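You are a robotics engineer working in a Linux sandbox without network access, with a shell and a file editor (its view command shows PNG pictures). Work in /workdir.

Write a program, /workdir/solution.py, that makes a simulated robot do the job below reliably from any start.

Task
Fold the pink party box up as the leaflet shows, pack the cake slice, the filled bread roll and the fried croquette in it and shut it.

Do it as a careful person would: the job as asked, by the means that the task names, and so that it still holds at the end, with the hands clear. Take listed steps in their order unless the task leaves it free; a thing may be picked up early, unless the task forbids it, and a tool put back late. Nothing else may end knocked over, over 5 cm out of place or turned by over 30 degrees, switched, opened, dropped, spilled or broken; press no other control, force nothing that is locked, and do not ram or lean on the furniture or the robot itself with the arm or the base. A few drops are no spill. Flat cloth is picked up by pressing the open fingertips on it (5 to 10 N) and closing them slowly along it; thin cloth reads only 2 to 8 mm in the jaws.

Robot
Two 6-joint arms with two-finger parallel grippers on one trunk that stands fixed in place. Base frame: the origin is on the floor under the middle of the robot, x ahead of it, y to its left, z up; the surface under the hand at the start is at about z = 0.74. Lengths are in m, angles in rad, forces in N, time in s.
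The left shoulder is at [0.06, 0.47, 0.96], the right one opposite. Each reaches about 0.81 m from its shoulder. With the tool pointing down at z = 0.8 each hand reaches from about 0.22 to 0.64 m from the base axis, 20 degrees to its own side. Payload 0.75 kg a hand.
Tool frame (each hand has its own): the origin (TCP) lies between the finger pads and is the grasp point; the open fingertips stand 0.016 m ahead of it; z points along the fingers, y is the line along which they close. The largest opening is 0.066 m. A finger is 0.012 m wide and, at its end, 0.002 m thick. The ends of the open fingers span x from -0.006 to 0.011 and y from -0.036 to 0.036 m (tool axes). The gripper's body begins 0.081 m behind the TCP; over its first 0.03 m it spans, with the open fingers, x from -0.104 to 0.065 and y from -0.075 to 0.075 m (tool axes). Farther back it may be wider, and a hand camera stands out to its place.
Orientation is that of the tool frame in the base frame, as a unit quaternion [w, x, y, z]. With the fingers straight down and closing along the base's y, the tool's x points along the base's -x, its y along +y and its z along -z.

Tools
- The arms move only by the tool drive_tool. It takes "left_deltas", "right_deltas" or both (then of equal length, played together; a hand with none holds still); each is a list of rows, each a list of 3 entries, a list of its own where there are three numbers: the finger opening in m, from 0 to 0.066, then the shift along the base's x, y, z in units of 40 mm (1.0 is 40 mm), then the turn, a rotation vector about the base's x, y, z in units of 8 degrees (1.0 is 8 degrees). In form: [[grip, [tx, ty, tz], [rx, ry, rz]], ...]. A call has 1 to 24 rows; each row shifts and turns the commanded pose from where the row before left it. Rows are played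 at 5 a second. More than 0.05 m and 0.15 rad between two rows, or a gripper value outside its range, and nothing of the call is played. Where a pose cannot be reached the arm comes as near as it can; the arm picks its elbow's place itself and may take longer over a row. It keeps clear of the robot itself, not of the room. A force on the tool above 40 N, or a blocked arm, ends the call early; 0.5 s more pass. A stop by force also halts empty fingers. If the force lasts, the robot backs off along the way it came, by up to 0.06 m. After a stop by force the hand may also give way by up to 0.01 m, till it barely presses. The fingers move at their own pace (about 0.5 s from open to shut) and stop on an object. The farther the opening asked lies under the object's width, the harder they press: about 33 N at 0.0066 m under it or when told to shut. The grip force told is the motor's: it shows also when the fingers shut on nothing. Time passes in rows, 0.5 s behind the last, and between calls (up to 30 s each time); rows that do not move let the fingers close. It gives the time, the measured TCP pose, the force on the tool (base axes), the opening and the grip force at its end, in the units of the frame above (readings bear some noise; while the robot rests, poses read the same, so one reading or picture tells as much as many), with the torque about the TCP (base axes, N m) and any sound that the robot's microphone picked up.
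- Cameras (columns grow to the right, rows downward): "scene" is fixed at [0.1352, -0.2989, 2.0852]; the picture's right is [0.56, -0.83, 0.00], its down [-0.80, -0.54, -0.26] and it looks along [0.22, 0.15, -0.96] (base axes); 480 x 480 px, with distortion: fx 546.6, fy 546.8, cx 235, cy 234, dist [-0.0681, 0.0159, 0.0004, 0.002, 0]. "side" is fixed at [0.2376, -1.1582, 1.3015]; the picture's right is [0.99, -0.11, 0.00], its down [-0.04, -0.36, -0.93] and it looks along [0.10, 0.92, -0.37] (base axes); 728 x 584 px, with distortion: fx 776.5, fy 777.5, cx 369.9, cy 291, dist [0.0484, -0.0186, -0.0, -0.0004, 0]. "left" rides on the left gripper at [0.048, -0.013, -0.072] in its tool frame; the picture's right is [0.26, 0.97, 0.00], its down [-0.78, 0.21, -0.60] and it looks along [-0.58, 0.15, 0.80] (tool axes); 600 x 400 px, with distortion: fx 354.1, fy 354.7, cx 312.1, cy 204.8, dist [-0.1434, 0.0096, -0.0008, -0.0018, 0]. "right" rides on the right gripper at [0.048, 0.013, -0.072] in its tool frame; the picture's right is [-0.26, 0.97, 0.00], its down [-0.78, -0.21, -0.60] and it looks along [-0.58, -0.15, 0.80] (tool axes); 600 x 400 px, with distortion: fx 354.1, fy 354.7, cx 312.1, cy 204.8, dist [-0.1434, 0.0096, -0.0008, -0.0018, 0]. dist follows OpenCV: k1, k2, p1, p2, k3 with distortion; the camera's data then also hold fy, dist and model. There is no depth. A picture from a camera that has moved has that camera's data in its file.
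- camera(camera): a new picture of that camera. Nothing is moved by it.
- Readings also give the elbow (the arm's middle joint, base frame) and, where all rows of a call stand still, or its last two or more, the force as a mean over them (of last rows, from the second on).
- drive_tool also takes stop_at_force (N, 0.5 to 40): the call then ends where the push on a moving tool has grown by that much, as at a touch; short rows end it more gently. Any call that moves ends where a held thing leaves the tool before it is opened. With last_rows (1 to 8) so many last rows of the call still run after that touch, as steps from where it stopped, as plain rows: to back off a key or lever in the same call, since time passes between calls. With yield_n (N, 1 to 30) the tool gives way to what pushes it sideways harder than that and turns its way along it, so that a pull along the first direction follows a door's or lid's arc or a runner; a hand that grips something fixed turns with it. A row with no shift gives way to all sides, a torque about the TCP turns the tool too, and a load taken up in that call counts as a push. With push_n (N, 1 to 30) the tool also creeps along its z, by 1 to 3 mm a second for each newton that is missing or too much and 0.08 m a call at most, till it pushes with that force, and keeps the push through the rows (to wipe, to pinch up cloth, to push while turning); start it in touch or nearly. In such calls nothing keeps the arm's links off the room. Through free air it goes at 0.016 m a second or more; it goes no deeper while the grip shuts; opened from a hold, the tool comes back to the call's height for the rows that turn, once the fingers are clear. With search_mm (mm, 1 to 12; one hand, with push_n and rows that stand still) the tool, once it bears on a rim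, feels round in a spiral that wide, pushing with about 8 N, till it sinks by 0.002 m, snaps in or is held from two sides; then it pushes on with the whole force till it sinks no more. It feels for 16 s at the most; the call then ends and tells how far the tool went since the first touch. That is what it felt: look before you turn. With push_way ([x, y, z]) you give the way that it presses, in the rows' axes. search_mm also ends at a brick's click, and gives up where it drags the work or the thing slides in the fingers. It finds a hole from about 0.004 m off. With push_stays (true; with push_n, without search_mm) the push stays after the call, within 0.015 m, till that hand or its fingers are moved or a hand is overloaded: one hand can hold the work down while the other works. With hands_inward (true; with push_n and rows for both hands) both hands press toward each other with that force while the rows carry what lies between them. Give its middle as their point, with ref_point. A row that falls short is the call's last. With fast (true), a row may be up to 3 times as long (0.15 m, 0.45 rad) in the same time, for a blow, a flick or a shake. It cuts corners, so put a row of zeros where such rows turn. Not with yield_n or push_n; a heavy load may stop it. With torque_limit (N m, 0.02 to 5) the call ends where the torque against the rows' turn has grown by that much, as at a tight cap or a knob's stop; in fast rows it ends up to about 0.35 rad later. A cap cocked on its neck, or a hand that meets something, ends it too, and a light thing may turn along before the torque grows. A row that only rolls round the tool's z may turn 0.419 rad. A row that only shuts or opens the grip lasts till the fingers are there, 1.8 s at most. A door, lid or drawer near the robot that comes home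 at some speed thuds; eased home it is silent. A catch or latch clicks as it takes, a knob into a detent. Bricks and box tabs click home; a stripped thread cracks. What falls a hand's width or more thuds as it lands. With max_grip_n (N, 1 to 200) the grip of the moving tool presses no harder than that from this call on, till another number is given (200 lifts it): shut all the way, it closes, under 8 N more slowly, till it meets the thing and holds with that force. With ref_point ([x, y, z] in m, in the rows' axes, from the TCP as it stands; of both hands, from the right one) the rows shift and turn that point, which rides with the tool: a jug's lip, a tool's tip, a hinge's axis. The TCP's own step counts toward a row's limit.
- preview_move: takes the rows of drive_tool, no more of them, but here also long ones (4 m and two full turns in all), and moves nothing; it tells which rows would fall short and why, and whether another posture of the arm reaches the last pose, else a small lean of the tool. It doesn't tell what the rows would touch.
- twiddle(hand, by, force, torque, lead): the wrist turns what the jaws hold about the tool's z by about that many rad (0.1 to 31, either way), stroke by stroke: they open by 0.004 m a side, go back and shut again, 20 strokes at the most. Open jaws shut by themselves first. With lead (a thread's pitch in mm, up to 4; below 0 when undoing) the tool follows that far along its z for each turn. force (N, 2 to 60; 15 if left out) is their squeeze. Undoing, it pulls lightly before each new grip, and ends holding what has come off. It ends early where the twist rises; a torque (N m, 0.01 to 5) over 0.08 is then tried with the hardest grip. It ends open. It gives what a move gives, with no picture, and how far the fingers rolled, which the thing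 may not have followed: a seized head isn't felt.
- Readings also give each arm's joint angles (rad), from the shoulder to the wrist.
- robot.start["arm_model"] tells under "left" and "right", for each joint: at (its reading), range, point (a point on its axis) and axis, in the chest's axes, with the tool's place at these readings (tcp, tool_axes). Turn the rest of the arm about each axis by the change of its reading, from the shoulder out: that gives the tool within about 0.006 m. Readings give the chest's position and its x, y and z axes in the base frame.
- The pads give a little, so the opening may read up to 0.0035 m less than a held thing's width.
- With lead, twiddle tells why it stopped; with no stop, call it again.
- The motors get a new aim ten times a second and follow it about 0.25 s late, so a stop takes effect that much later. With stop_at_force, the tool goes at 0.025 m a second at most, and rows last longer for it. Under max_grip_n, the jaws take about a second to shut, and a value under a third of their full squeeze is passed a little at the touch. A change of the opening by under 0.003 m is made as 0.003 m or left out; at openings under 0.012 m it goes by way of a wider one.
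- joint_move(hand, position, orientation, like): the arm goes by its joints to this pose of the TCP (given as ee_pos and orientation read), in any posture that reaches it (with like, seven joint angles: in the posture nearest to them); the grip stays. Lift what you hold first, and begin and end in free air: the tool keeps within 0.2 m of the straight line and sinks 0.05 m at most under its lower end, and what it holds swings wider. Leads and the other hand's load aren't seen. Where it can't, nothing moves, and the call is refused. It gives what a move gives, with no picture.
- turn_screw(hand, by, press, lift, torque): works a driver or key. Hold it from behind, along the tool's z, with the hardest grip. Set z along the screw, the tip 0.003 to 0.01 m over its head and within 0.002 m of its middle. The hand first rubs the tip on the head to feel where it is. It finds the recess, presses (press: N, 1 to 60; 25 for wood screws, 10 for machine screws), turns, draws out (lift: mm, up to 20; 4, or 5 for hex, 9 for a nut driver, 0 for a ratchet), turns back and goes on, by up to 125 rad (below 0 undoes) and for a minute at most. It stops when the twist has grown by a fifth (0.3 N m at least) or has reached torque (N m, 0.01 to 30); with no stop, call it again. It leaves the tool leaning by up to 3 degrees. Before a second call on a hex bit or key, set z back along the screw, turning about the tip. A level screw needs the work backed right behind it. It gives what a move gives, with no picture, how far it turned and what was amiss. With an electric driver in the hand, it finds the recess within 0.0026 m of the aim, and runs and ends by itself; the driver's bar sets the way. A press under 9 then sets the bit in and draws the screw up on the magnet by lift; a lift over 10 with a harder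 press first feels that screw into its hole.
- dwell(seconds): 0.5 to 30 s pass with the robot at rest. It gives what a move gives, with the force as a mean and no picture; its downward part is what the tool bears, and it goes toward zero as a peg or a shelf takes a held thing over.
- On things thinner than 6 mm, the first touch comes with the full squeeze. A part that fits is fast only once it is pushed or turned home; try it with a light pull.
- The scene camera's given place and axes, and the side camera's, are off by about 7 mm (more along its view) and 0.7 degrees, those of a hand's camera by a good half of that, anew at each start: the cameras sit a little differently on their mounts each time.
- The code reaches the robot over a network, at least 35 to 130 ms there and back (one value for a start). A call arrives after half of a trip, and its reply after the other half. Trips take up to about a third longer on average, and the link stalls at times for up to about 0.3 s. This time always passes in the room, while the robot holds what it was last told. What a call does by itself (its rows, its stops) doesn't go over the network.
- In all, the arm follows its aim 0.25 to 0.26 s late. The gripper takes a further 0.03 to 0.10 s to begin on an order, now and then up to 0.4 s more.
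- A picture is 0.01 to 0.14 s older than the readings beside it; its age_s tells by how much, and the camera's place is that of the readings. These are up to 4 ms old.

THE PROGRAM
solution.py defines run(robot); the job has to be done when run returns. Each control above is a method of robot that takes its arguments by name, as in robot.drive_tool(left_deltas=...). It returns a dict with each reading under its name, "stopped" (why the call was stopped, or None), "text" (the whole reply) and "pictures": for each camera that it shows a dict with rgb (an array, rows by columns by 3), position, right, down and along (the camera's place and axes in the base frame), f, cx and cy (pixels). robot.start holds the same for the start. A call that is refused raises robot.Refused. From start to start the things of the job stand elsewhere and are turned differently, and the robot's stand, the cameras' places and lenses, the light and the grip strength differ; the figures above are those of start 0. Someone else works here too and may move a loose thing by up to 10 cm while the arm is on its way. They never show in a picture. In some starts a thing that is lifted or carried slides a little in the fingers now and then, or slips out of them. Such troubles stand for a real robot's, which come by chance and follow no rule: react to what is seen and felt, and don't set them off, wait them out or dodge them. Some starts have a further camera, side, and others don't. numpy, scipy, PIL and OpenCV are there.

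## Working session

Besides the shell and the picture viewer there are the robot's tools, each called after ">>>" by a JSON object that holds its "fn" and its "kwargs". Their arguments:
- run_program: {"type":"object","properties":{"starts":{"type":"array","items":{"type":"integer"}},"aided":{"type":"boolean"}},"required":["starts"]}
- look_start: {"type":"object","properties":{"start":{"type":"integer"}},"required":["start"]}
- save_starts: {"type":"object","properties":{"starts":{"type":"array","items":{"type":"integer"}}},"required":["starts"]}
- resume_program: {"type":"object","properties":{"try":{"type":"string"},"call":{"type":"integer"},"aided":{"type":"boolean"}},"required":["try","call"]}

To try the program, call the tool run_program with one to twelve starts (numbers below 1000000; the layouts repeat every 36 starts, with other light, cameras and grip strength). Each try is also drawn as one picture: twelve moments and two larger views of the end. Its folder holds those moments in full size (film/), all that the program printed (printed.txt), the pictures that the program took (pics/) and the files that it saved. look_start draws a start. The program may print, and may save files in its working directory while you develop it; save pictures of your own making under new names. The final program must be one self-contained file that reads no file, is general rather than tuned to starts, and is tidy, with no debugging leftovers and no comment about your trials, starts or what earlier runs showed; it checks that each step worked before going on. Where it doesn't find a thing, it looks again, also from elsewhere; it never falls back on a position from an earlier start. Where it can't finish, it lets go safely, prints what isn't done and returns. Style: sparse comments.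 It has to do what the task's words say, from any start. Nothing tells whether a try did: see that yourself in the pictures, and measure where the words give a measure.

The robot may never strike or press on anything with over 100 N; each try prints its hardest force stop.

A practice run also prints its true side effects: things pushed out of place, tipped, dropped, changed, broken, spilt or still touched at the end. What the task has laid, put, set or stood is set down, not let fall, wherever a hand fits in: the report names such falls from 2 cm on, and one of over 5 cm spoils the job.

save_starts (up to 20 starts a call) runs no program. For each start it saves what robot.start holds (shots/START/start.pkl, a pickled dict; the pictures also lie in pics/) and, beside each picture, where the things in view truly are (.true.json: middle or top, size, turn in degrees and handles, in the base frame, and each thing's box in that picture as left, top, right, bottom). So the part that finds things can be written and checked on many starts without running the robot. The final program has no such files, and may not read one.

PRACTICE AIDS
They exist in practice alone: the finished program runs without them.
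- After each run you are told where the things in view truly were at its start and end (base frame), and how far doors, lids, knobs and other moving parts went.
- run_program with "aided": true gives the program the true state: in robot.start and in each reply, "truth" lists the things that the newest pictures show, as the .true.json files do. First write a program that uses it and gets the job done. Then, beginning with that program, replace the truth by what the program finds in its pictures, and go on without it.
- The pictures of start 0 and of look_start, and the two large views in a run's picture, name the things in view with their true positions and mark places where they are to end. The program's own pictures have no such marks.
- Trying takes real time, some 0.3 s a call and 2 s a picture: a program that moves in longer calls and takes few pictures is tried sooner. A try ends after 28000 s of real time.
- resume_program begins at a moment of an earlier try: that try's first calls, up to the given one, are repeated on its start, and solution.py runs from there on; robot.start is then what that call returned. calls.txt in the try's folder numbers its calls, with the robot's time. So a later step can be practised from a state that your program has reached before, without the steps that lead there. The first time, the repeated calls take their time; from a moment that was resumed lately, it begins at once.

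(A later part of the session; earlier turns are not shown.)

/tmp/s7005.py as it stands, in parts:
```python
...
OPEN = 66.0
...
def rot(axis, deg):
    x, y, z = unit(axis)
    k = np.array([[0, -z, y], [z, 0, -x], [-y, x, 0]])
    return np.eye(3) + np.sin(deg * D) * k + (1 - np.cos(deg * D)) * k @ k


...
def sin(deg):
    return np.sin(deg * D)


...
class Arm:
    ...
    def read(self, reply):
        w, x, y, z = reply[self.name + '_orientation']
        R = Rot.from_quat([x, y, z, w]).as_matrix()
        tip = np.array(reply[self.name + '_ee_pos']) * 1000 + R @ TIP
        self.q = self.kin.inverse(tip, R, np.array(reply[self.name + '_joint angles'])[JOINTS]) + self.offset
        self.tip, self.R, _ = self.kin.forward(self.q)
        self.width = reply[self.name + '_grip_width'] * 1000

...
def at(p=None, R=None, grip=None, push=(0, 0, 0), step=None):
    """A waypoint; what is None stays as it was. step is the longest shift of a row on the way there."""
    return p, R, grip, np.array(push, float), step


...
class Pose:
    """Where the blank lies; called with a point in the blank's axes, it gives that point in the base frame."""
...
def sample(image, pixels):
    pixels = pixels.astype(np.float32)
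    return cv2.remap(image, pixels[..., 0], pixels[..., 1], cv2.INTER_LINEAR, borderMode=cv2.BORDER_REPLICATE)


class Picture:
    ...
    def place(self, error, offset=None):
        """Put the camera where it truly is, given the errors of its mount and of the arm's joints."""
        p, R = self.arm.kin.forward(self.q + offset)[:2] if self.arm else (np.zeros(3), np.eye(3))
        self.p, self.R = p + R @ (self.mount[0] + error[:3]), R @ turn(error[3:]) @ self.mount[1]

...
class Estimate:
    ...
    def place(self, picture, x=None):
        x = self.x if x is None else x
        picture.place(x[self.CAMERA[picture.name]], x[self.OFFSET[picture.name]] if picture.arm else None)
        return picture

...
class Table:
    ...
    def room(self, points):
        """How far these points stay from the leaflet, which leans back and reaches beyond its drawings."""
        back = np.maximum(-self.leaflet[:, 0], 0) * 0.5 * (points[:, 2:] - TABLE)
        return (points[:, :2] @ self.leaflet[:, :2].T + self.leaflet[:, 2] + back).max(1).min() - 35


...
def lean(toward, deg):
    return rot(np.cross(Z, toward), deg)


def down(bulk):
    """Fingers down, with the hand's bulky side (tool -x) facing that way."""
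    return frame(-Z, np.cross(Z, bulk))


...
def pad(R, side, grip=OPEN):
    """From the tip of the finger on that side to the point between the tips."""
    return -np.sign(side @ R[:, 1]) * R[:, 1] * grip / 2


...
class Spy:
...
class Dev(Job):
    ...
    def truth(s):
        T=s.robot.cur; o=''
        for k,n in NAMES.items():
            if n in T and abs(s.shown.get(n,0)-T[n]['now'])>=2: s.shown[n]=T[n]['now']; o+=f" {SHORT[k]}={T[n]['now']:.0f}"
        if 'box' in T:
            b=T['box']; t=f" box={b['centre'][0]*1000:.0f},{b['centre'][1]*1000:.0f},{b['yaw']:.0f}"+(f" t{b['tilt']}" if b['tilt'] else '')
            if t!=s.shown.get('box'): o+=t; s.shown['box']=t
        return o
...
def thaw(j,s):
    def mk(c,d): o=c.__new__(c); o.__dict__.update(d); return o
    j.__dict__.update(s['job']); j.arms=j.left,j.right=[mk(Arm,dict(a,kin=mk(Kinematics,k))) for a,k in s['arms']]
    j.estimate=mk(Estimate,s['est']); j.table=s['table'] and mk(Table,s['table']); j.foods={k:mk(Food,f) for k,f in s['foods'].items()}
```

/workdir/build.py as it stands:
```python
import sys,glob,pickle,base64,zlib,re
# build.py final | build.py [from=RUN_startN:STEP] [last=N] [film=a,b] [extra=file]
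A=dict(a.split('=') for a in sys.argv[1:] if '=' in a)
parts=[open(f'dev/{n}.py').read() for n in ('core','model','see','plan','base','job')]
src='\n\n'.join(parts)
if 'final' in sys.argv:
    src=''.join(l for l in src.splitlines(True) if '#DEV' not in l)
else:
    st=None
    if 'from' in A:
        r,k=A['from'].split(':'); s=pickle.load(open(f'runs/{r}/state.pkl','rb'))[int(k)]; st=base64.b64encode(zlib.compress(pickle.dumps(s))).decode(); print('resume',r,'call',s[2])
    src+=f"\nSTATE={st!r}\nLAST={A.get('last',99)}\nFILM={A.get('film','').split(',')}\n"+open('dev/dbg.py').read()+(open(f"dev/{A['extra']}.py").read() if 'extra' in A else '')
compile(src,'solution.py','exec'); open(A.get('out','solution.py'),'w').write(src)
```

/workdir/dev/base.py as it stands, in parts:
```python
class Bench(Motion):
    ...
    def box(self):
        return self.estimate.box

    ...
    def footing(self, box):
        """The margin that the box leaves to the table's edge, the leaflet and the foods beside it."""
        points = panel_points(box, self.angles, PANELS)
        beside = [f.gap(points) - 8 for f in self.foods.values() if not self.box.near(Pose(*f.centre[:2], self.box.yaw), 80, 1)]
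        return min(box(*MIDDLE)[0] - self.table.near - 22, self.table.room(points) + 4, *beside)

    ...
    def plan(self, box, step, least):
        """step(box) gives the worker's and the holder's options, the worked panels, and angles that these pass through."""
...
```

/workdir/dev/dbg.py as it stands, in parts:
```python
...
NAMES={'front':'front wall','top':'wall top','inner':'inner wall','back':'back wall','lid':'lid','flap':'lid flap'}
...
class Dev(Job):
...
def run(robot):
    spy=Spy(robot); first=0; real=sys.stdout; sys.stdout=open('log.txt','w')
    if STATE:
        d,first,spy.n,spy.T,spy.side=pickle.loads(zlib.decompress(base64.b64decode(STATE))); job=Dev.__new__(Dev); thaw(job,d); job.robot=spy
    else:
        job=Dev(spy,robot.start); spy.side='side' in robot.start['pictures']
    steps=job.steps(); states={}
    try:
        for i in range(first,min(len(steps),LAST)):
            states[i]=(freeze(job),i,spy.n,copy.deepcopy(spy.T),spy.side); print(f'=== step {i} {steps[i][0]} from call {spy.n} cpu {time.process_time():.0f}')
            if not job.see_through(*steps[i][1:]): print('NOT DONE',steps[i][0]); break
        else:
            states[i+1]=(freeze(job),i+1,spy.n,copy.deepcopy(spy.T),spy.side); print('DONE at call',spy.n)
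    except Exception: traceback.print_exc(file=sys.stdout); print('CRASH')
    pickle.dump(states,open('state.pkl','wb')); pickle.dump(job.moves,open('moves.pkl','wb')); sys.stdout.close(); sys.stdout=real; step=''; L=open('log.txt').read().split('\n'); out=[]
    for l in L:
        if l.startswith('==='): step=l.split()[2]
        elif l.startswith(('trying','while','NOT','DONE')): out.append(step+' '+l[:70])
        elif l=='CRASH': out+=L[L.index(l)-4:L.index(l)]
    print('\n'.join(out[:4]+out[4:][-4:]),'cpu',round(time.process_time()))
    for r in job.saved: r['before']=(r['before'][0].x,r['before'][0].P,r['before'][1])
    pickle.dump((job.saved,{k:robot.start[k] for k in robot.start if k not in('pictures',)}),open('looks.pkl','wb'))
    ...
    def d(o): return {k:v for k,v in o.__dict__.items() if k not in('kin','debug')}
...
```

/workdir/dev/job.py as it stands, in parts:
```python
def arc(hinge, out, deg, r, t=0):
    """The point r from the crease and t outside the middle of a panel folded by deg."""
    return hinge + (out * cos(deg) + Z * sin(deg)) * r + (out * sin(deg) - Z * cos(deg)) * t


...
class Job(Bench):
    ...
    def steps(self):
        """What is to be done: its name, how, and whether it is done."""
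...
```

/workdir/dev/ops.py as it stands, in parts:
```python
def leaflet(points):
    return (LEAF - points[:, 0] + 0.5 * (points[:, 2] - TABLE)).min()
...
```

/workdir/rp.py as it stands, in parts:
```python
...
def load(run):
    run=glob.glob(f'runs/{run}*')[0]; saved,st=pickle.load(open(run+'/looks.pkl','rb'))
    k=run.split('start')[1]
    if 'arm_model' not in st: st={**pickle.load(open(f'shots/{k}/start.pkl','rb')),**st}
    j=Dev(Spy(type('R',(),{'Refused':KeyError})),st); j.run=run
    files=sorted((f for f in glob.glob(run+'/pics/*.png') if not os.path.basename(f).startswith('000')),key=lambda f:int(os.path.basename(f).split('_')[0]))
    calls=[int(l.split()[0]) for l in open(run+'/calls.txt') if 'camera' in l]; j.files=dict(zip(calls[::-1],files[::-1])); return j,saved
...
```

>>> {"fn": "resume_program", "kwargs": {"try": "065_start13", "call": 97, "aided": true}}

```text
start 13: the program ran to its end; ended at 500 s after 142 calls; force stops 0; side effects: cajita is still touched; picture: runs/067_start13/film.png
truly, at the start (base frame, m): pink party box middle [0.298, 0.002, 0.741], turned -8.0 degrees; cake slice middle [0.498, -0.076, 0.754], turned 99.0 degrees; pink party box inside top [0.298, 0.004, 0.743], turned -8.0 degrees; filled bread roll middle [0.272, -0.262, 0.754], turned 39.0 degrees; fried croquette middle [0.346, -0.31, 0.75], turned 86.0 degrees; pink party box left side middle [0.189, 0.018, 0.741], turned to -0.0 degrees (shut 90.0, open 0.0); pink party box back wall middle [0.312, 0.097, 0.741], turned to -0.0 degrees (shut 90.0, open 0.0); pink party box front wall middle [0.285, -0.092, 0.741], turned to -0.0 degrees (shut 90.0, open 0.0); pink party box inner wall middle [0.275, -0.156, 0.741], turned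 to -0.0 degrees (shut 90.0, open 0.0); pink party box wall top middle [0.28, -0.125, 0.741], turned to -0.0 degrees (shut 90.0, open 0.0); pink party box right side middle [0.408, -0.013, 0.741], turned to -0.0 degrees (shut 90.0, open 0.0); pink party box left back ear middle [0.202, 0.11, 0.741], turned to 0.0 degrees (shut 90.0, open 0.0); pink party box left front ear middle [0.176, -0.074, 0.741], turned to -0.0 degrees (shut 90.0, open 0.0); pink party box right front ear middle [0.394, -0.105, 0.741], turned to -0.0 degrees (shut 90.0, open 0.0); pink party box right back ear middle [0.421, 0.078, 0.741], turned to 0.0 degrees (shut 90.0, open 0.0); pink party box lid middle [0.325, 0.187, 0.741], turned to -0.0 degrees (shut 90.0, open 0.0)
truly, at the end (base frame, m): pink party box middle [0.444, 0.056, 0.741], turned 16.0 degrees; cake slice middle [0.489, -0.285, 0.754], turned 180.0 degrees; pink party box inside top [0.443, 0.058, 0.743], turned 16.0 degrees; filled bread roll middle [0.272, -0.262, 0.754], turned 39.0 degrees; fried croquette middle [0.346, -0.31, 0.75], turned 86.0 degrees; pink party box right side middle [0.522, 0.078, 0.771], turned to 89.3 degrees (shut 90.0, open 0.0); pink party box left side middle [0.338, 0.027, 0.749], turned to 14.9 degrees (shut 90.0, open 0.0); pink party box right back ear middle [0.517, 0.166, 0.77], turned to -39.6 degrees (shut 90.0, open 0.0); pink party box back wall middle [0.418, 0.149, 0.742], turned to 0.0 degrees (shut 90.0, open 0.0); pink party box left back ear middle [0.313, 0.116, 0.749], turned to 0.0 degrees (shut 90.0, open 0.0); pink party box left front ear middle [0.363, -0.062, 0.749], turned to 0.0 degrees (shut 90.0, open 0.0); pink party box right front ear middle [0.556, -0.007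, 0.77], turned to -18.3 degrees (shut 90.0, open 0.0); pink party box front wall middle [0.469, -0.036, 0.742], turned to 0.0 degrees (shut 90.0, open 0.0); pink party box lid middle [0.394, 0.236, 0.742], turned to -0.0 degrees (shut 90.0, open 0.0); pink party box wall top middle [0.478, -0.067, 0.742], turned to -0.0 degrees (shut 90.0, open 0.0); pink party box right lid wing middle [0.487, 0.265, 0.742], turned to 0.0 degrees (shut 90.0, open 0.0)
truly, parts that move: pink party box left side turns from 90 (shut) to 0 (open) degrees: -0 at the start, -0 to 75.1 on the way, 14.9 at the end; pink party box back wall turns from 90 (shut) to 0 (open) degrees: -0 at the start, -0 to -0 on the way, 0 at the end; pink party box front wall turns from 90 (shut) to 0 (open) degrees: -0 at the start, -0 to 0.1 on the way, 0 at the end; pink party box inner wall turns from 90 (shut) to 0 (open) degrees: -0 at the start, -0 to -0 on the way, 0 at the end; pink party box wall top turns from 90 (shut) to 0 (open) degrees: -0 at the start, -0 to -0 on the way, -0 at the end; pink party box right side turns from 90 (shut) to 0 (open) degrees: -0 at the start, -0 to 160.1 on the way, 89.3 at the end; pink party box left back ear turns from 90 (shut) to 0 (open) degrees: 0 at the start, 0 to 0 on the way, 0 at the end; pink party box left front ear turns from 90 (shut) to 0 (open) degrees: -0 at the start, -0 to -0 on the way, 0 at the end
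    ~~~~~~~~~~~~~~^^^^^^^^^^^^^^^^^^^^^^^^^^^^^^^^^^^^^^^^^^^^^^^^^^^^^^^^^^^^^^^^^^^^^^^^^^^^^^^^^^^
  File "solution.py", line 1575, in fold_over
    raise KeyError
KeyError cpu 10
```

```bash
cd /workdir; grep 'm=\[\|^plan\|stopped\|reach' runs/067_start13/log.txt | cut -c1-120 | sort -s -k1,1
```

```text
along 53/27/17 m=[18 -8  5] F=[-2 -1 -4]
along 52/26/16 m=[14 -8  2] F=[-8 -4 -1]
base 9/9/7 m=[ 7 -6 -1] F=[-9  0 -4]
base 66/26/15 m=[14 -6  2] F=[-6  0 -3]
down6 58/26/14 m=[ 6 -5  0] F=[-9  0  1]
down6 67/27/15 m=[ 15 -10   1] F=[-9 -6  0]
f15 74/35/18 m=[ 8 -4  4] F=[-11  -2  -1]
f15 75/35/15 m=[ 28 -13   7] F=[-5  2 -2]
f7 56/22/13 m=[ 8 -7  0] F=[-7 -5  0]
f7 60/26/16 m=[10 -7  0] F=[-3 -1 -1]
fast 65/30/13 m=[ 6 -6 -1] F=[-9 -2 -3]
fast 66/26/16 m=[14 -8  3] F=[-4  0 -2]
plan [431.  63.   7.] m=10 r:15(j7) c=2 z=[0.2 0.4] b=[ 0.3 -0.9] 0 l:10(things) c=7 z=[ 0.2 -0.5] b=[0.1 0.8] 0
recentre 73/34/18 m=[ 30 -20   6] F=[ 0  8 -3]
recentre 72/32/17 m=[ 21 -11   6] F=[ 1  8 -4]
tilt 67/27/15 m=[17 -8  3] F=[-7  0 -1]
tilt 66/26/15 m=[19 -4  6] F=[-4  0 -2]
tip27 63/27/15 m=[ 18 -10   2] F=[-6  0 -3]
tip27 65/27/15 m=[20 -8  4] F=[-1  0 -3]
tip8 69/29/16 m=[ 7 -8  1] F=[-7  0 -1]
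tip8 68/29/16 m=[ 4 -4  1] F=[-10  -4  -2]
yaw0 66/26/15 m=[14 -6  2] F=[-5  1 -2]
yaw0 68/28/15 m=[15 -5  6] F=[-3  3 -2]
yaw24 66/27/15 m=[ 5 -4 -1] F=[-10  -2  -2]
yaw24 69/29/15 m=[ 5 -5  0] F=[-7  2  0]
```

```bash
cd /workdir && cat > dev/e13.py <<'E'
def trial(s,arm,hinge0,out,L,name,tilt,bulk,tip_in=17,yaw=12,force=11,down_f=2.5,recentre=False,fade=(1.2,0)):
    al=np.cross(Z,out); R=rot(Z,yaw*np.sign(tilt))@lean(al,tilt)@lean(out,tip_in)@down(al*bulk)
    hinge=hinge0+pad(R,out)+Z*6*abs(R[2,0]); edge=arc(hinge,out,0,L,1.5); G=partial(Job.go,s)
    G({arm:[at(edge+out*10+Z*15,R,OPEN)]},free=True)
    G({arm:[at(edge+out*10+Z*3,step=5),at(edge+out*10,push=-Z*down_f,step=3)]}); t0=arm.tip.copy()
    G({arm:[at(edge,push=-Z*down_f-out*3,step=4),at(push=-Z*down_f-out*(6 if recentre else force))]})
    if recentre: hinge=hinge+arm.tip-edge; G({arm:[at(arm.tip,push=-Z*down_f-out*force)]})
    t1=arm.tip.copy(); o=f"z0={t0[2]-edge[2]:.1f} dz={t1[2]-t0[2]:.1f} in={(t1-edge)@-out:.0f} a0={s.robot.T[name]['now']:.1f} |"
    for i,a in enumerate((0,2,4,6,8,10,13)):
        G({arm:[at(push=-Z*k-out*force) for k in fade] if a==0 else [at(arc(hinge,out,a,L,1.5),push=-out*force)]})
        A=s.robot.T[name]['now']; d=arm.tip-t1; o+=f" {A:.0f}({d[2]-L*sin(A):.1f},{d@al:.0f})"
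        if d@-out>8: o+=' SLIP'; break
        if A>8: G({arm:[at(arc(hinge,out,a/2,L,1.5),push=-out*force/2)]}); break
    if 'SLIP' in o: G({arm:[at(arm.tip+Z*12)]})
    G({arm:[at(arc(hinge,out,3,L+12,1.5)),at(arc(hinge,out,20,L+25,1.5))]})
    p=arc(hinge,out,0,L-12)
    if s.robot.T[name]['now']>0.4: G({arm:[at(p+out*25+Z*30),at(p+Z*30),at(p+Z*10,step=15),at(p,push=-Z*4,step=7),at(p+Z*25)]})
    return o
VAR={'base':{},'down6':dict(down_f=6,fade=(4,2,0)),'f7':dict(force=7),'f15':dict(force=15),'recentre':dict(recentre=True),
 'tip0':dict(tip_in=0),'tip8':dict(tip_in=8),'tip27':dict(tip_in=27),'yaw0':dict(yaw=0),'yaw24':dict(yaw=24),'tilt8':dict(tilt=8),'tilt30':dict(tilt=30)}
def fold_over(s,worker,name,hinge,out,length,top,hold):
    al=np.cross(Z,out); tilt=20*np.sign(-worker.R[:,2]@al); bulk=np.sign(-worker.R[:,0]@al); box=s.box; b0=np.array(s.robot.T['box']['centre'])
    for rep in range(2):
        for k,v in VAR.items():
            v=dict(v); t=v.pop('tilt',20)*np.sign(tilt); shift=(np.array(s.robot.T['box']['centre'])-b0)*1000*[1,1,0]
            try: print(k,trial(s,worker.arm,hinge+shift,out,length,NAMES[name],t,bulk,**v),flush=True)
            except Trouble as e: print(k,e)
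    sys.exit()
Dev.fold_over=fold_over
E
sed -i 's/    except Exception: traceback/    except SystemExit: pass\n    except Exception: traceback/' dev/dbg.py
python3 build.py from=065_start13:3 last=4 extra=e13
```

```text
resume 065_start13 call 97
```

>>> {"fn": "resume_program", "kwargs": {"try": "065_start13", "call": 97, "aided": true}}

```text
start 13: the program ran to its end; ended at 563 s after 284 calls; force stops 0; side effects: cajita is still touched; picture: runs/068_start13/film.png
truly, at the start (base frame, m): pink party box middle [0.298, 0.002, 0.741], turned -8.0 degrees; cake slice middle [0.498, -0.076, 0.754], turned 99.0 degrees; pink party box inside top [0.298, 0.004, 0.743], turned -8.0 degrees; filled bread roll middle [0.272, -0.262, 0.754], turned 39.0 degrees; fried croquette middle [0.346, -0.31, 0.75], turned 86.0 degrees; pink party box left side middle [0.189, 0.018, 0.741], turned to -0.0 degrees (shut 90.0, open 0.0); pink party box back wall middle [0.312, 0.097, 0.741], turned to -0.0 degrees (shut 90.0, open 0.0); pink party box front wall middle [0.285, -0.092, 0.741], turned to -0.0 degrees (shut 90.0, open 0.0); pink party box inner wall middle [0.275, -0.156, 0.741], turned to -0.0 degrees (shut 90.0, open 0.0); pink party box wall top middle [0.28, -0.125, 0.741], turned to -0.0 degrees (shut 90.0, open 0.0); pink party box right side middle [0.408, -0.013, 0.741], turned to -0.0 degrees (shut 90.0, open 0.0); pink party box left back ear middle [0.202, 0.11, 0.741], turned to 0.0 degrees (shut 90.0, open 0.0); pink party box left front ear middle [0.176, -0.074, 0.741], turned to -0.0 degrees (shut 90.0, open 0.0); pink party box right front ear middle [0.394, -0.105, 0.741], turned to -0.0 degrees (shut 90.0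, open 0.0); pink party box right back ear middle [0.421, 0.078, 0.741], turned to 0.0 degrees (shut 90.0, open 0.0); pink party box lid middle [0.325, 0.187, 0.741], turned to -0.0 degrees (shut 90.0, open 0.0)
truly, at the end (base frame, m): pink party box middle [0.448, 0.059, 0.741], turned 16.0 degrees; cake slice middle [0.489, -0.285, 0.754], turned 180.0 degrees; pink party box inside top [0.447, 0.061, 0.743], turned 16.0 degrees; filled bread roll middle [0.272, -0.262, 0.754], turned 39.0 degrees; fried croquette middle [0.346, -0.31, 0.75], turned 86.0 degrees; pink party box right side middle [0.526, 0.082, 0.771], turned to 90.6 degrees (shut 90.0, open 0.0); pink party box left side middle [0.341, 0.029, 0.741], turned to -0.0 degrees (shut 90.0, open 0.0); pink party box right back ear middle [0.52, 0.169, 0.771], turned to -39.6 degrees (shut 90.0, open 0.0); pink party box back wall middle [0.421, 0.151, 0.742], turned to 0.0 degrees (shut 90.0, open 0.0); pink party box left back ear middle [0.316, 0.118, 0.742], turned to 0.2 degrees (shut 90.0, open 0.0); pink party box left front ear middle [0.367, -0.06, 0.742], turned to 0.0 degrees (shut 90.0, open 0.0); pink party box right front ear middle [0.558, -0.005, 0.771], turned to -13.0 degrees (shut 90.0, open 0.0); pink party box front wall middle [0.474, -0.033, 0.742], turned to 0.0 degrees (shut 90.0, open 0.0); pink party box lid middle [0.396, 0.238, 0.742], turned to -0.0 degrees (shut 90.0, open 0.0); pink party box wall top middle [0.483, -0.064, 0.742], turned to -0.0 degrees (shut 90.0, open 0.0); pink party box right lid wing middle [0.49, 0.268, 0.742], turned to 0.0 degrees (shut 90.0, open 0.0)
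truly, parts that move: pink party box left side turns from 90 (shut) to 0 (open) degrees: -0 at the start, -0 to 10.9 on the way, -0 at the end; pink party box back wall turns from 90 (shut) to 0 (open) degrees: -0 at the start, -0 to -0 on the way, 0 at the end; pink party box front wall turns from 90 (shut) to 0 (open) degrees: -0 at the start, -0 to 0.1 on the way, 0 at the end; pink party box inner wall turns from 90 (shut) to 0 (open) degrees: -0 at the start, -0 to -0 on the way, 0 at the end; pink party box wall top turns from 90 (shut) to 0 (open) degrees: -0 at the start, -0 to -0 on the way, -0 at the end; pink party box right side turns from 90 (shut) to 0 (open) degrees: -0 at the start, -0 to 92.4 on the way, 90.6 at the end; pink party box left back ear turns from 90 (shut) to 0 (open) degrees: 0 at the start, 0 to 0.2 on the way, 0.2 at the end; pink party box left front ear turns from 90 (shut) to 0 (open) degrees: -0 at the start, -0 to -0 on the way, 0 at the end
 cpu 10
```

```bash
cd /workdir; grep 'z0=\|stopped\|out of reach' runs/068_start13/log.txt | cut -c1-150
```

```text
base z0=-1.3 dz=0.7 in=5 a0=0.3 | 0(-0.1,1) 2(-0.3,1) 4(-0.4,1) 6(-0.3,1) 8(-0.2,1)
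down6 z0=-1.3 dz=0.5 in=2 a0=-0.0 | 0(-0.1,-0) 1(-0.3,0) 3(-0.2,0) 5(0.2,0) 8(0.0,0) 9(-0.3,1)
f7 z0=-1.2 dz=0.5 in=1 a0=0.1 | 0(-0.2,0) 0(-0.2,0) 1(-0.4,-0) 5(-0.5,0) 6(-0.5,-0) 8(-0.7,-0)
f15 z0=-1.4 dz=0.3 in=3 a0=0.0 | 0(0.0,1) 2(-0.2,1) 4(-0.1,1) 6(-0.2,1) 7(-0.4,1) 10(-0.2,1)
recentre z0=-1.3 dz=0.5 in=0 a0=0.3 | 0(-0.4,1) 2(-1.0,1) 3(-0.8,1) 5(-0.8,1) 6(-0.8,2) 7(-0.9,2) 10(-1.2,1)
tip0 z0=1.3 dz=1.7 in=38 a0=-0.0 | -0(4.0,-3) -0(6.2,-3) -0(6.5,-3) -0(8.3,-3) -0(11.6,-3) -0(12.5,-3) -0(14.8,-3)
tip8 z0=-1.5 dz=0.7 in=-1 a0=1.0 | 1(-1.1,-0) 2(-1.2,-0) 2(-1.0,-0) 4(-1.2,-0) 7(-1.1,-0) 10(-0.9,-0)
tip27 z0=-0.7 dz=0.2 in=0 a0=0.2 | 0(-0.3,-0) 1(-0.2,-0) 3(-0.3,-1) 6(-0.1,-1) 9(-0.1,-1)
yaw0 z0=-0.7 dz=0.5 in=1 a0=0.0 | 0(0.7,-1) -0(8.2,21) SLIP
yaw24 z0=-1.3 dz=0.6 in=-2 a0=0.6 | 1(-0.7,-0) 1(-0.7,-0) 2(-1.0,1) 4(-0.5,0) 7(-0.9,0) 8(-0.8,0)
tilt8 z0=-1.1 dz=0.5 in=-0 a0=0.0 | 0(-0.0,0) 2(-0.4,0) 2(-0.5,0) 5(-0.5,0) 6(-0.3,0) 8(-0.5,0) 11(-0.4,0)
tilt30 z0=-0.9 dz=-0.5 in=-1 a0=0.8 | 1(-0.9,0) 2(-1.0,0) 5(-0.9,-0) 6(-0.7,-0) 8(-1.0,-0)
base z0=-1.6 dz=1.0 in=-0 a0=0.1 | 0(-0.1,-0) 1(-0.3,0) 3(-0.2,0) 4(-0.5,-0) 6(-0.4,-0) 9(-0.5,0)
down6 z0=-1.3 dz=0.3 in=-0 a0=0.0 | 0(-0.2,0) 1(-0.1,-0) 4(-0.1,-0) 6(-0.3,-1) 8(-0.4,-0) 11(0.0,-0)
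f7 z0=-1.2 dz=0.5 in=-1 a0=0.5 | 1(-0.6,-0) 1(-0.6,-0) 2(-0.5,-0) 5(-0.7,-0) 6(-0.4,-1) 9(-0.4,-1)
f15 z0=-1.2 dz=-0.1 in=0 a0=0.1 | 0(0.3,0) 2(0.1,0) 4(0.2,0) 6(0.1,0) 9(0.2,0)
recentre z0=-1.1 dz=0.0 in=-1 a0=0.2 | 0(-0.3,0) 1(-0.2,0) 4(-0.4,1) 5(-0.2,1) 8(-0.4,1)
tip0 z0=1.0 dz=1.2 in=28 a0=-0.0 | -0(3.5,3) SLIP
tip8 z0=-1.4 dz=0.3 in=-2 a0=0.7 | 1(-0.7,0) 1(-0.8,0) 3(-0.6,0) 6(-0.8,0) 8(-0.6,-0)
tip27 z0=-0.6 dz=0.2 in=-2 a0=0.4 | 1(-0.2,1) 2(-0.4,0) 5(-0.4,0) 7(-0.2,0) 10(-0.2,-0)
yaw0 z0=-0.7 dz=2.0 in=-1 a0=-0.0 | -0(7.4,22) SLIP
yaw24 z0=-1.2 dz=-0.1 in=-3 a0=0.2 | 1(-0.3,0) 1(-0.5,0) 2(-0.3,0) 3(-0.5,0) 5(-0.4,0) 10(-0.1,0)
tilt8 z0=-0.8 dz=-0.1 in=-2 a0=0.3 | 2(-0.2,0) 2(-0.3,0) 2(-0.3,0) 3(-0.3,0) 6(-0.3,0) 8(-0.4,1) 10(-0.4,1)
tilt30 z0=-1.2 dz=-0.0 in=-1 a0=0.5 | 1(-0.6,-0) 1(-0.7,-0) 2(-0.4,-1) 6(-0.5,-0) 8(-0.2,-0)
```

```bash
cd /workdir && cat > dev/e14.py <<'E'
def lift_edge(s,arm,hinge,out,L,top,force=11):
    G=partial(Job.go,s); edge=arc(hinge,out,0,L,1.5); al=np.cross(Z,out); name='left side'
    G({arm:[at(edge+out*10+Z*3,step=5),at(edge+out*10,push=-Z*2.5,step=3),at(edge,push=-Z*2.5-out*3,step=4),at(push=-Z*2.5-out*force)]}); t1=arm.tip.copy()
    G({arm:[at(push=-Z*k-out*force) for k in (1.2,0)]+[at(arc(hinge,out,a,L,1.5),push=-out*force) for a in (2,6)]})
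    for a in range(9,46,3):
        G({arm:[at(arc(hinge,out,a,L,1.5),push=-out*force)]}); A=s.robot.T[name]['now']; d=arm.tip-t1-(arc(0,out,A,L,0.7)-arc(0,out,0,L,0.7))
        print('T',a,A,'up face %.1f in %.1f along %.1f'%(d@arc(0,out,A,0,-1),-d@arc(0,out,A,1),d@al),np.round(s.robot.last[arm.name+'_wrist_force']),s.truth())
        if -d@arc(0,out,A,1)>10: break
    sys.exit()
Dev.lift_edge=lift_edge
E
python3 build.py from=065_start13:3 last=4 extra=e14
```

```text
resume 065_start13 call 97
```

>>> {"fn": "resume_program", "kwargs": {"try": "065_start13", "call": 97, "aided": true}}

```text
start 13: the program ran to its end; ended at 288 s after 29 calls; force stops 0; side effects: cajita is still touched; picture: runs/069_start13/film.png
truly, at the start (base frame, m): pink party box middle [0.298, 0.002, 0.741], turned -8.0 degrees; cake slice middle [0.498, -0.076, 0.754], turned 99.0 degrees; pink party box inside top [0.298, 0.004, 0.743], turned -8.0 degrees; filled bread roll middle [0.272, -0.262, 0.754], turned 39.0 degrees; fried croquette middle [0.346, -0.31, 0.75], turned 86.0 degrees; pink party box left side middle [0.189, 0.018, 0.741], turned to -0.0 degrees (shut 90.0, open 0.0); pink party box back wall middle [0.312, 0.097, 0.741], turned to -0.0 degrees (shut 90.0, open 0.0); pink party box front wall middle [0.285, -0.092, 0.741], turned to -0.0 degrees (shut 90.0, open 0.0); pink party box inner wall middle [0.275, -0.156, 0.741], turned to -0.0 degrees (shut 90.0, open 0.0); pink party box wall top middle [0.28, -0.125, 0.741], turned to -0.0 degrees (shut 90.0, open 0.0); pink party box right side middle [0.408, -0.013, 0.741], turned to -0.0 degrees (shut 90.0, open 0.0); pink party box left back ear middle [0.202, 0.11, 0.741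], turned to 0.0 degrees (shut 90.0, open 0.0); pink party box left front ear middle [0.176, -0.074, 0.741], turned to -0.0 degrees (shut 90.0, open 0.0); pink party box right front ear middle [0.394, -0.105, 0.741], turned to -0.0 degrees (shut 90.0, open 0.0); pink party box right back ear middle [0.421, 0.078, 0.741], turned to 0.0 degrees (shut 90.0, open 0.0); pink party box lid middle [0.325, 0.187, 0.741], turned to -0.0 degrees (shut 90.0, open 0.0)
truly, at the end (base frame, m): pink party box middle [0.427, 0.057, 0.741], turned 8.0 degrees; cake slice middle [0.489, -0.285, 0.754], turned 180.0 degrees; pink party box inside top [0.426, 0.059, 0.743], turned 8.0 degrees; filled bread roll middle [0.272, -0.262, 0.754], turned 39.0 degrees; fried croquette middle [0.346, -0.31, 0.75], turned 86.0 degrees; pink party box right side middle [0.508, 0.068, 0.771], turned to 88.2 degrees (shut 90.0, open 0.0); pink party box left side middle [0.317, 0.042, 0.746], turned to 8.3 degrees (shut 90.0, open 0.0); pink party box right back ear middle [0.515, 0.156, 0.77], turned to -39.7 degrees (shut 90.0, open 0.0); pink party box back wall middle [0.413, 0.152, 0.742], turned to 0.0 degrees (shut 90.0, open 0.0); pink party box left front ear middle [0.33, -0.05, 0.746], turned to 0.0 degrees (shut 90.0, open 0.0); pink party box front wall middle [0.44, -0.038, 0.742], turned to 0.0 degrees (shut 90.0, open 0.0); pink party box right front ear middle [0.539, -0.014, 0.77], turned to -39.8 degrees (shut 90.0, open 0.0); pink party box left back ear middle [0.305, 0.133, 0.746], turned to 0.0 degrees (shut 90.0, open 0.0); pink party box wall top middle [0.444, -0.07, 0.742], turned to -0.0 degrees (shut 90.0, open 0.0); pink party box lid middle [0.401, 0.241, 0.742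], turned to -0.0 degrees (shut 90.0, open 0.0); pink party box right lid wing middle [0.498, 0.258, 0.742], turned to 0.0 degrees (shut 90.0, open 0.0)
truly, parts that move: pink party box left side turns from 90 (shut) to 0 (open) degrees: -0 at the start, -0 to 28.6 on the way, 8.3 at the end; pink party box back wall turns from 90 (shut) to 0 (open) degrees: -0 at the start, -0 to -0 on the way, 0 at the end; pink party box front wall turns from 90 (shut) to 0 (open) degrees: -0 at the start, -0 to -0 on the way, 0 at the end; pink party box inner wall turns from 90 (shut) to 0 (open) degrees: -0 at the start, -0 to -0 on the way, 0 at the end; pink party box wall top turns from 90 (shut) to 0 (open) degrees: -0 at the start, -0 to -0 on the way, -0 at the end; pink party box right side turns from 90 (shut) to 0 (open) degrees: -0 at the start, -0 to 92.4 on the way, 88.2 at the end; pink party box left back ear turns from 90 (shut) to 0 (open) degrees: 0 at the start, 0 to 0 on the way, 0 at the end; pink party box left front ear turns from 90 (shut) to 0 (open) degrees: -0 at the start, -0 to -0 on the way, 0 at the end
 cpu 8
```

```bash
cd /workdir; grep '^T \|stopped\|out of reach' runs/069_start13/log.txt | cut -c1-150
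```

```text
T 9 9.3 up face -0.3 in 1.2 along 0.7 [-6.  2. -7.]  ls=9 box=425,58,7
T 12 11.9 up face -0.1 in 1.7 along 1.3 [-7.  2. -7.]  ls=12 box=425,57,7
T 15 15.0 up face 0.0 in 1.9 along 2.4 [-6.  2. -6.]  ls=15 box=426,57,8
T 18 16.7 up face -0.1 in 2.5 along 3.7 [-9. -1. -6.] 
T 21 20.7 up face 0.4 in 2.7 along 3.2 [-6.  0. -5.]  ls=21
T 24 25.0 up face 0.9 in 2.7 along 3.3 [-8. -1. -5.]  ls=25
T 27 28.6 up face 1.0 in 2.6 along 3.1 [-8. -1. -4.]  ls=29
T 30 8.3 up face 32.6 in 30.9 along 15.4 [ 1. -0. -3.]  ls=8 box=427,57,8
```

```bash
cd /workdir && cat > st.py <<'E'
# st.py helpers: thaw a saved step state for offline planning
import sys,pickle,json,glob,os,time,collections
os.system('python3 build.py out=/tmp/t%d.py'%os.getpid()); exec(open('/tmp/t%d.py'%os.getpid()).read())
class Got(Exception): pass
def state(run,k):
    d,first,n,T,side=pickle.load(open(glob.glob(f'runs/{run}')[0]+'/state.pkl','rb'))[k]; j=Dev.__new__(Dev); thaw(j,d); j.robot=Spy(type('R',(),{'Refused':KeyError})); j.robot.T=T; return j
def step_of(j,k):
    def grab(step,usual): raise Got(step,usual)
    j.arrange=grab
    try: j.steps()[k][1]()
    except Got as g: del j.arrange; return g.args
def show(j,step,pose,least=-30):
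    t=time.time(); m,w,h=j.plan(pose,step,least)
    return f"{m:4.0f} f{j.footing(pose):3.0f} "+' '.join(f"{o.arm.name[0]}:{o.margin:.0f}({o.why}) z={o.R[:2,2].round(1)} b={-o.R[:2,0].round(1)} p={((o.p-pose.c)@pose.R)[:2].round()}" for o in (w,h) if o)+f' {time.time()-t:.1f}s'
E
export OMP_NUM_THREADS=1; python3 - <<'E'
exec(open('st.py').read())
j=state('065_start34',3); step,usual=step_of(j,3)
print(j.table.near, [round(j.table.room(np.array([[500,y,740.]]))) for y in (-100,0,100,200,300)], j.box.c, [f.centre for f in j.foods.values()])
for x in (358,378,398,418):
  for y in (20,60,100):
    for a in (2,12): print(x,y,a,show(j,step,Pose(x,y,a)))
E
```

```text
182.0 [38, -12, -2, 11, 32] [329.5 135.7 740. ] [array([ 379. , -280.8,  740. ]), array([ 283. , -299.7,  740. ]), array([ 479.2, -284.3,  740. ])]
358 20 2 -inf f 36  0.2s
358 20 12  -19 f 15 r:-19(platform) z=[-0.   0.5] b=[-0.4  0.8] p=[-117.  -42.] l:5(things) z=[ 0.1 -0.6] b=[0.9 0.5] p=[ 50. -25.] 6.1s
358 60 2 -inf f 15  0.2s
358 60 12  -24 f -2 r:-24(platform) z=[-0.   0.5] b=[-0.4  0.8] p=[-117.    3.] l:11(things) z=[ 0.1 -0.5] b=[-1.  -0.1] p=[50. 20.] 4.3s
358 100 2 -inf f 15  0.1s
358 100 12  -19 f  0 r:-19(platform) z=[-0.   0.5] b=[-0.4  0.8] p=[-117.  -42.] l:10(things) z=[ 0.1 -0.5] b=[-1.  -0.1] p=[ 50. -25.] 2.5s
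378 20 2  -18 f 17 r:-18(platform) z=[0.1 0.5] b=[-0.2  0.8] p=[-117.    3.] l:15(things) z=[ 0.1 -0.5] b=[ 1.  -0.1] p=[50. 20.] 4.2s
378 20 12   -9 f  2 r:-9(platform) z=[-0.   0.5] b=[-0.4  0.8] p=[-117.    3.] l:7(things) z=[ 0.1 -0.5] b=[ 1.  -0.1] p=[50. 20.] 4.2s
378 60 2  -17 f -0 r:-17(platform) z=[0.1 0.5] b=[-0.2  0.8] p=[-117.  -42.] l:13(things) z=[ 0.1 -0.6] b=[-0.  -0.8] p=[ 50. -25.] 3.3s
378 60 12  -22 f-22 r:-9(platform) z=[-0.   0.5] b=[-0.4  0.8] p=[-117.    3.] l:10(j11) z=[ 0.1 -0.5] b=[-1.  -0.1] p=[50. 20.] 2.6s
378 100 2  -17 f -5 r:-17(platform) z=[0.1 0.5] b=[-0.2  0.8] p=[-117.  -42.] l:14(j7) z=[ 0.1 -0.5] b=[ 0.  -0.8] p=[ 50. -25.] 2.4s
378 100 12  -20 f-20 r:-9(platform) z=[-0.   0.5] b=[-0.4  0.8] p=[-117.    3.] l:11(j11) z=[ 0.2 -0.5] b=[-1.  -0.1] p=[50. 20.] 2.6s
398 20 2   -3 f -3 r:-1(platform) z=[0.1 0.5] b=[-0.2  0.8] p=[-117.    3.] l:14(things) z=[ 0.1 -0.5] b=[ 0.  -0.8] p=[50. 20.] 2.8s
398 20 12  -11 f-11 r:10(things) z=[-0.   0.5] b=[ 0.4 -0.8] p=[-117.    3.] l:7(things) z=[ 0.1 -0.5] b=[ 1.  -0.1] p=[50. 20.] 1.8s
398 60 2  -15 f-15 r:-1(platform) z=[0.1 0.5] b=[-0.2  0.8] p=[-117.    3.] l:14(things) z=[ 0.1 -0.5] b=[ 0.  -0.8] p=[50. 20.] 2.0s
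398 60 12 -inf f-41  0.0s
398 100 2  -25 f-25 r:-1(platform) z=[0.1 0.5] b=[-0.2  0.8] p=[-117.    3.] l:13(things) z=[ 0.2 -0.5] b=[0.1 0.8] p=[50. 20.] 1.8s
398 100 12 -inf f-40  0.0s
418 20 2  -23 f-23 r:15(j7) z=[0.1 0.4] b=[ 0.2 -0.9] p=[-118.    4.] l:5(table) z=[ 0.1 -0.5] b=[0.2 0.8] p=[50. 20.] 9.9s
418 20 12  -25 f-25 r:6(j7) z=[0.1 0.6] b=[-0.4  0.8] p=[-118.   47.] l:14(things) z=[ 0.1 -0.5] b=[0.1 0.8] p=[50. 45.] 6.7s
418 60 2 -inf f-30  0.0s
418 60 12 -inf f-51  0.0s
418 100 2 -inf f-45  0.0s
418 100 12 -inf f-59  0.0s
```

```bash
cd /workdir && export OMP_NUM_THREADS=1; python3 - <<'E'
exec(open('st.py').read())
ims=[]
for run in ('065_start34','065_start3','065_start13'):
    j=state(run,2); r=glob.glob('runs/'+run)[0]
    f=sorted(glob.glob(r+'/pics/*_scene.png'))[1]; d=json.load(open(f[:-3]+'json')); d['rgb']=cv2.imread(f)[...,::-1]
    p=j.estimate.place(Picture(d)); g,px,seen=p.plan(0,(560,120),(130,320),1)
    im=sample(np.ascontiguousarray(d['rgb'][...,::-1]),px).copy()
    room=(g[...,:2]@j.table.leaflet[:,:2].T+j.table.leaflet[:,2]).max(-1)
    im[np.abs(room)<0.6]=(255,0,0); im[np.abs(room-35)<0.6]=(0,0,255); ims.append(im[::-1,::-1])
    for s in glob.glob(f"shots/{run.split('start')[1]}/pics/*.true.json"):
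        for t in json.load(open(s))['things']:
            if 'leaflet' in t['name']: print(t)
cv2.imwrite('v/a.png',np.vstack(ims))
E
```

```text
{'name': 'party box leaflet', 'centre': [0.618, 0.112, 0.873], 'size': [0.42, 0.193, 0.265], 'yaw': -94.0, 'tilt': 0, 'foot_top_z': [0.74, 1.005], 'box': [615, 111, 743, 426]}
{'name': 'party box leaflet', 'centre': [0.618, 0.112, 0.873], 'size': [0.42, 0.193, 0.265], 'yaw': -94.0, 'tilt': 0, 'foot_top_z': [0.74, 1.005], 'box': [11, 56, 220, 228]}
{'name': 'party box leaflet', 'centre': [0.618, 0.112, 0.873], 'size': [0.42, 0.193, 0.265], 'yaw': -94.0, 'tilt': 0, 'foot_top_z': [0.74, 1.005], 'box': [470, 73, 639, 322]}
{'name': 'party box leaflet', 'centre': [0.618, 0.112, 0.873], 'size': [0.42, 0.193, 0.265], 'yaw': -94.0, 'tilt': 0, 'foot_top_z': [0.74, 1.005], 'box': [35, 153, 463, 444]}
```

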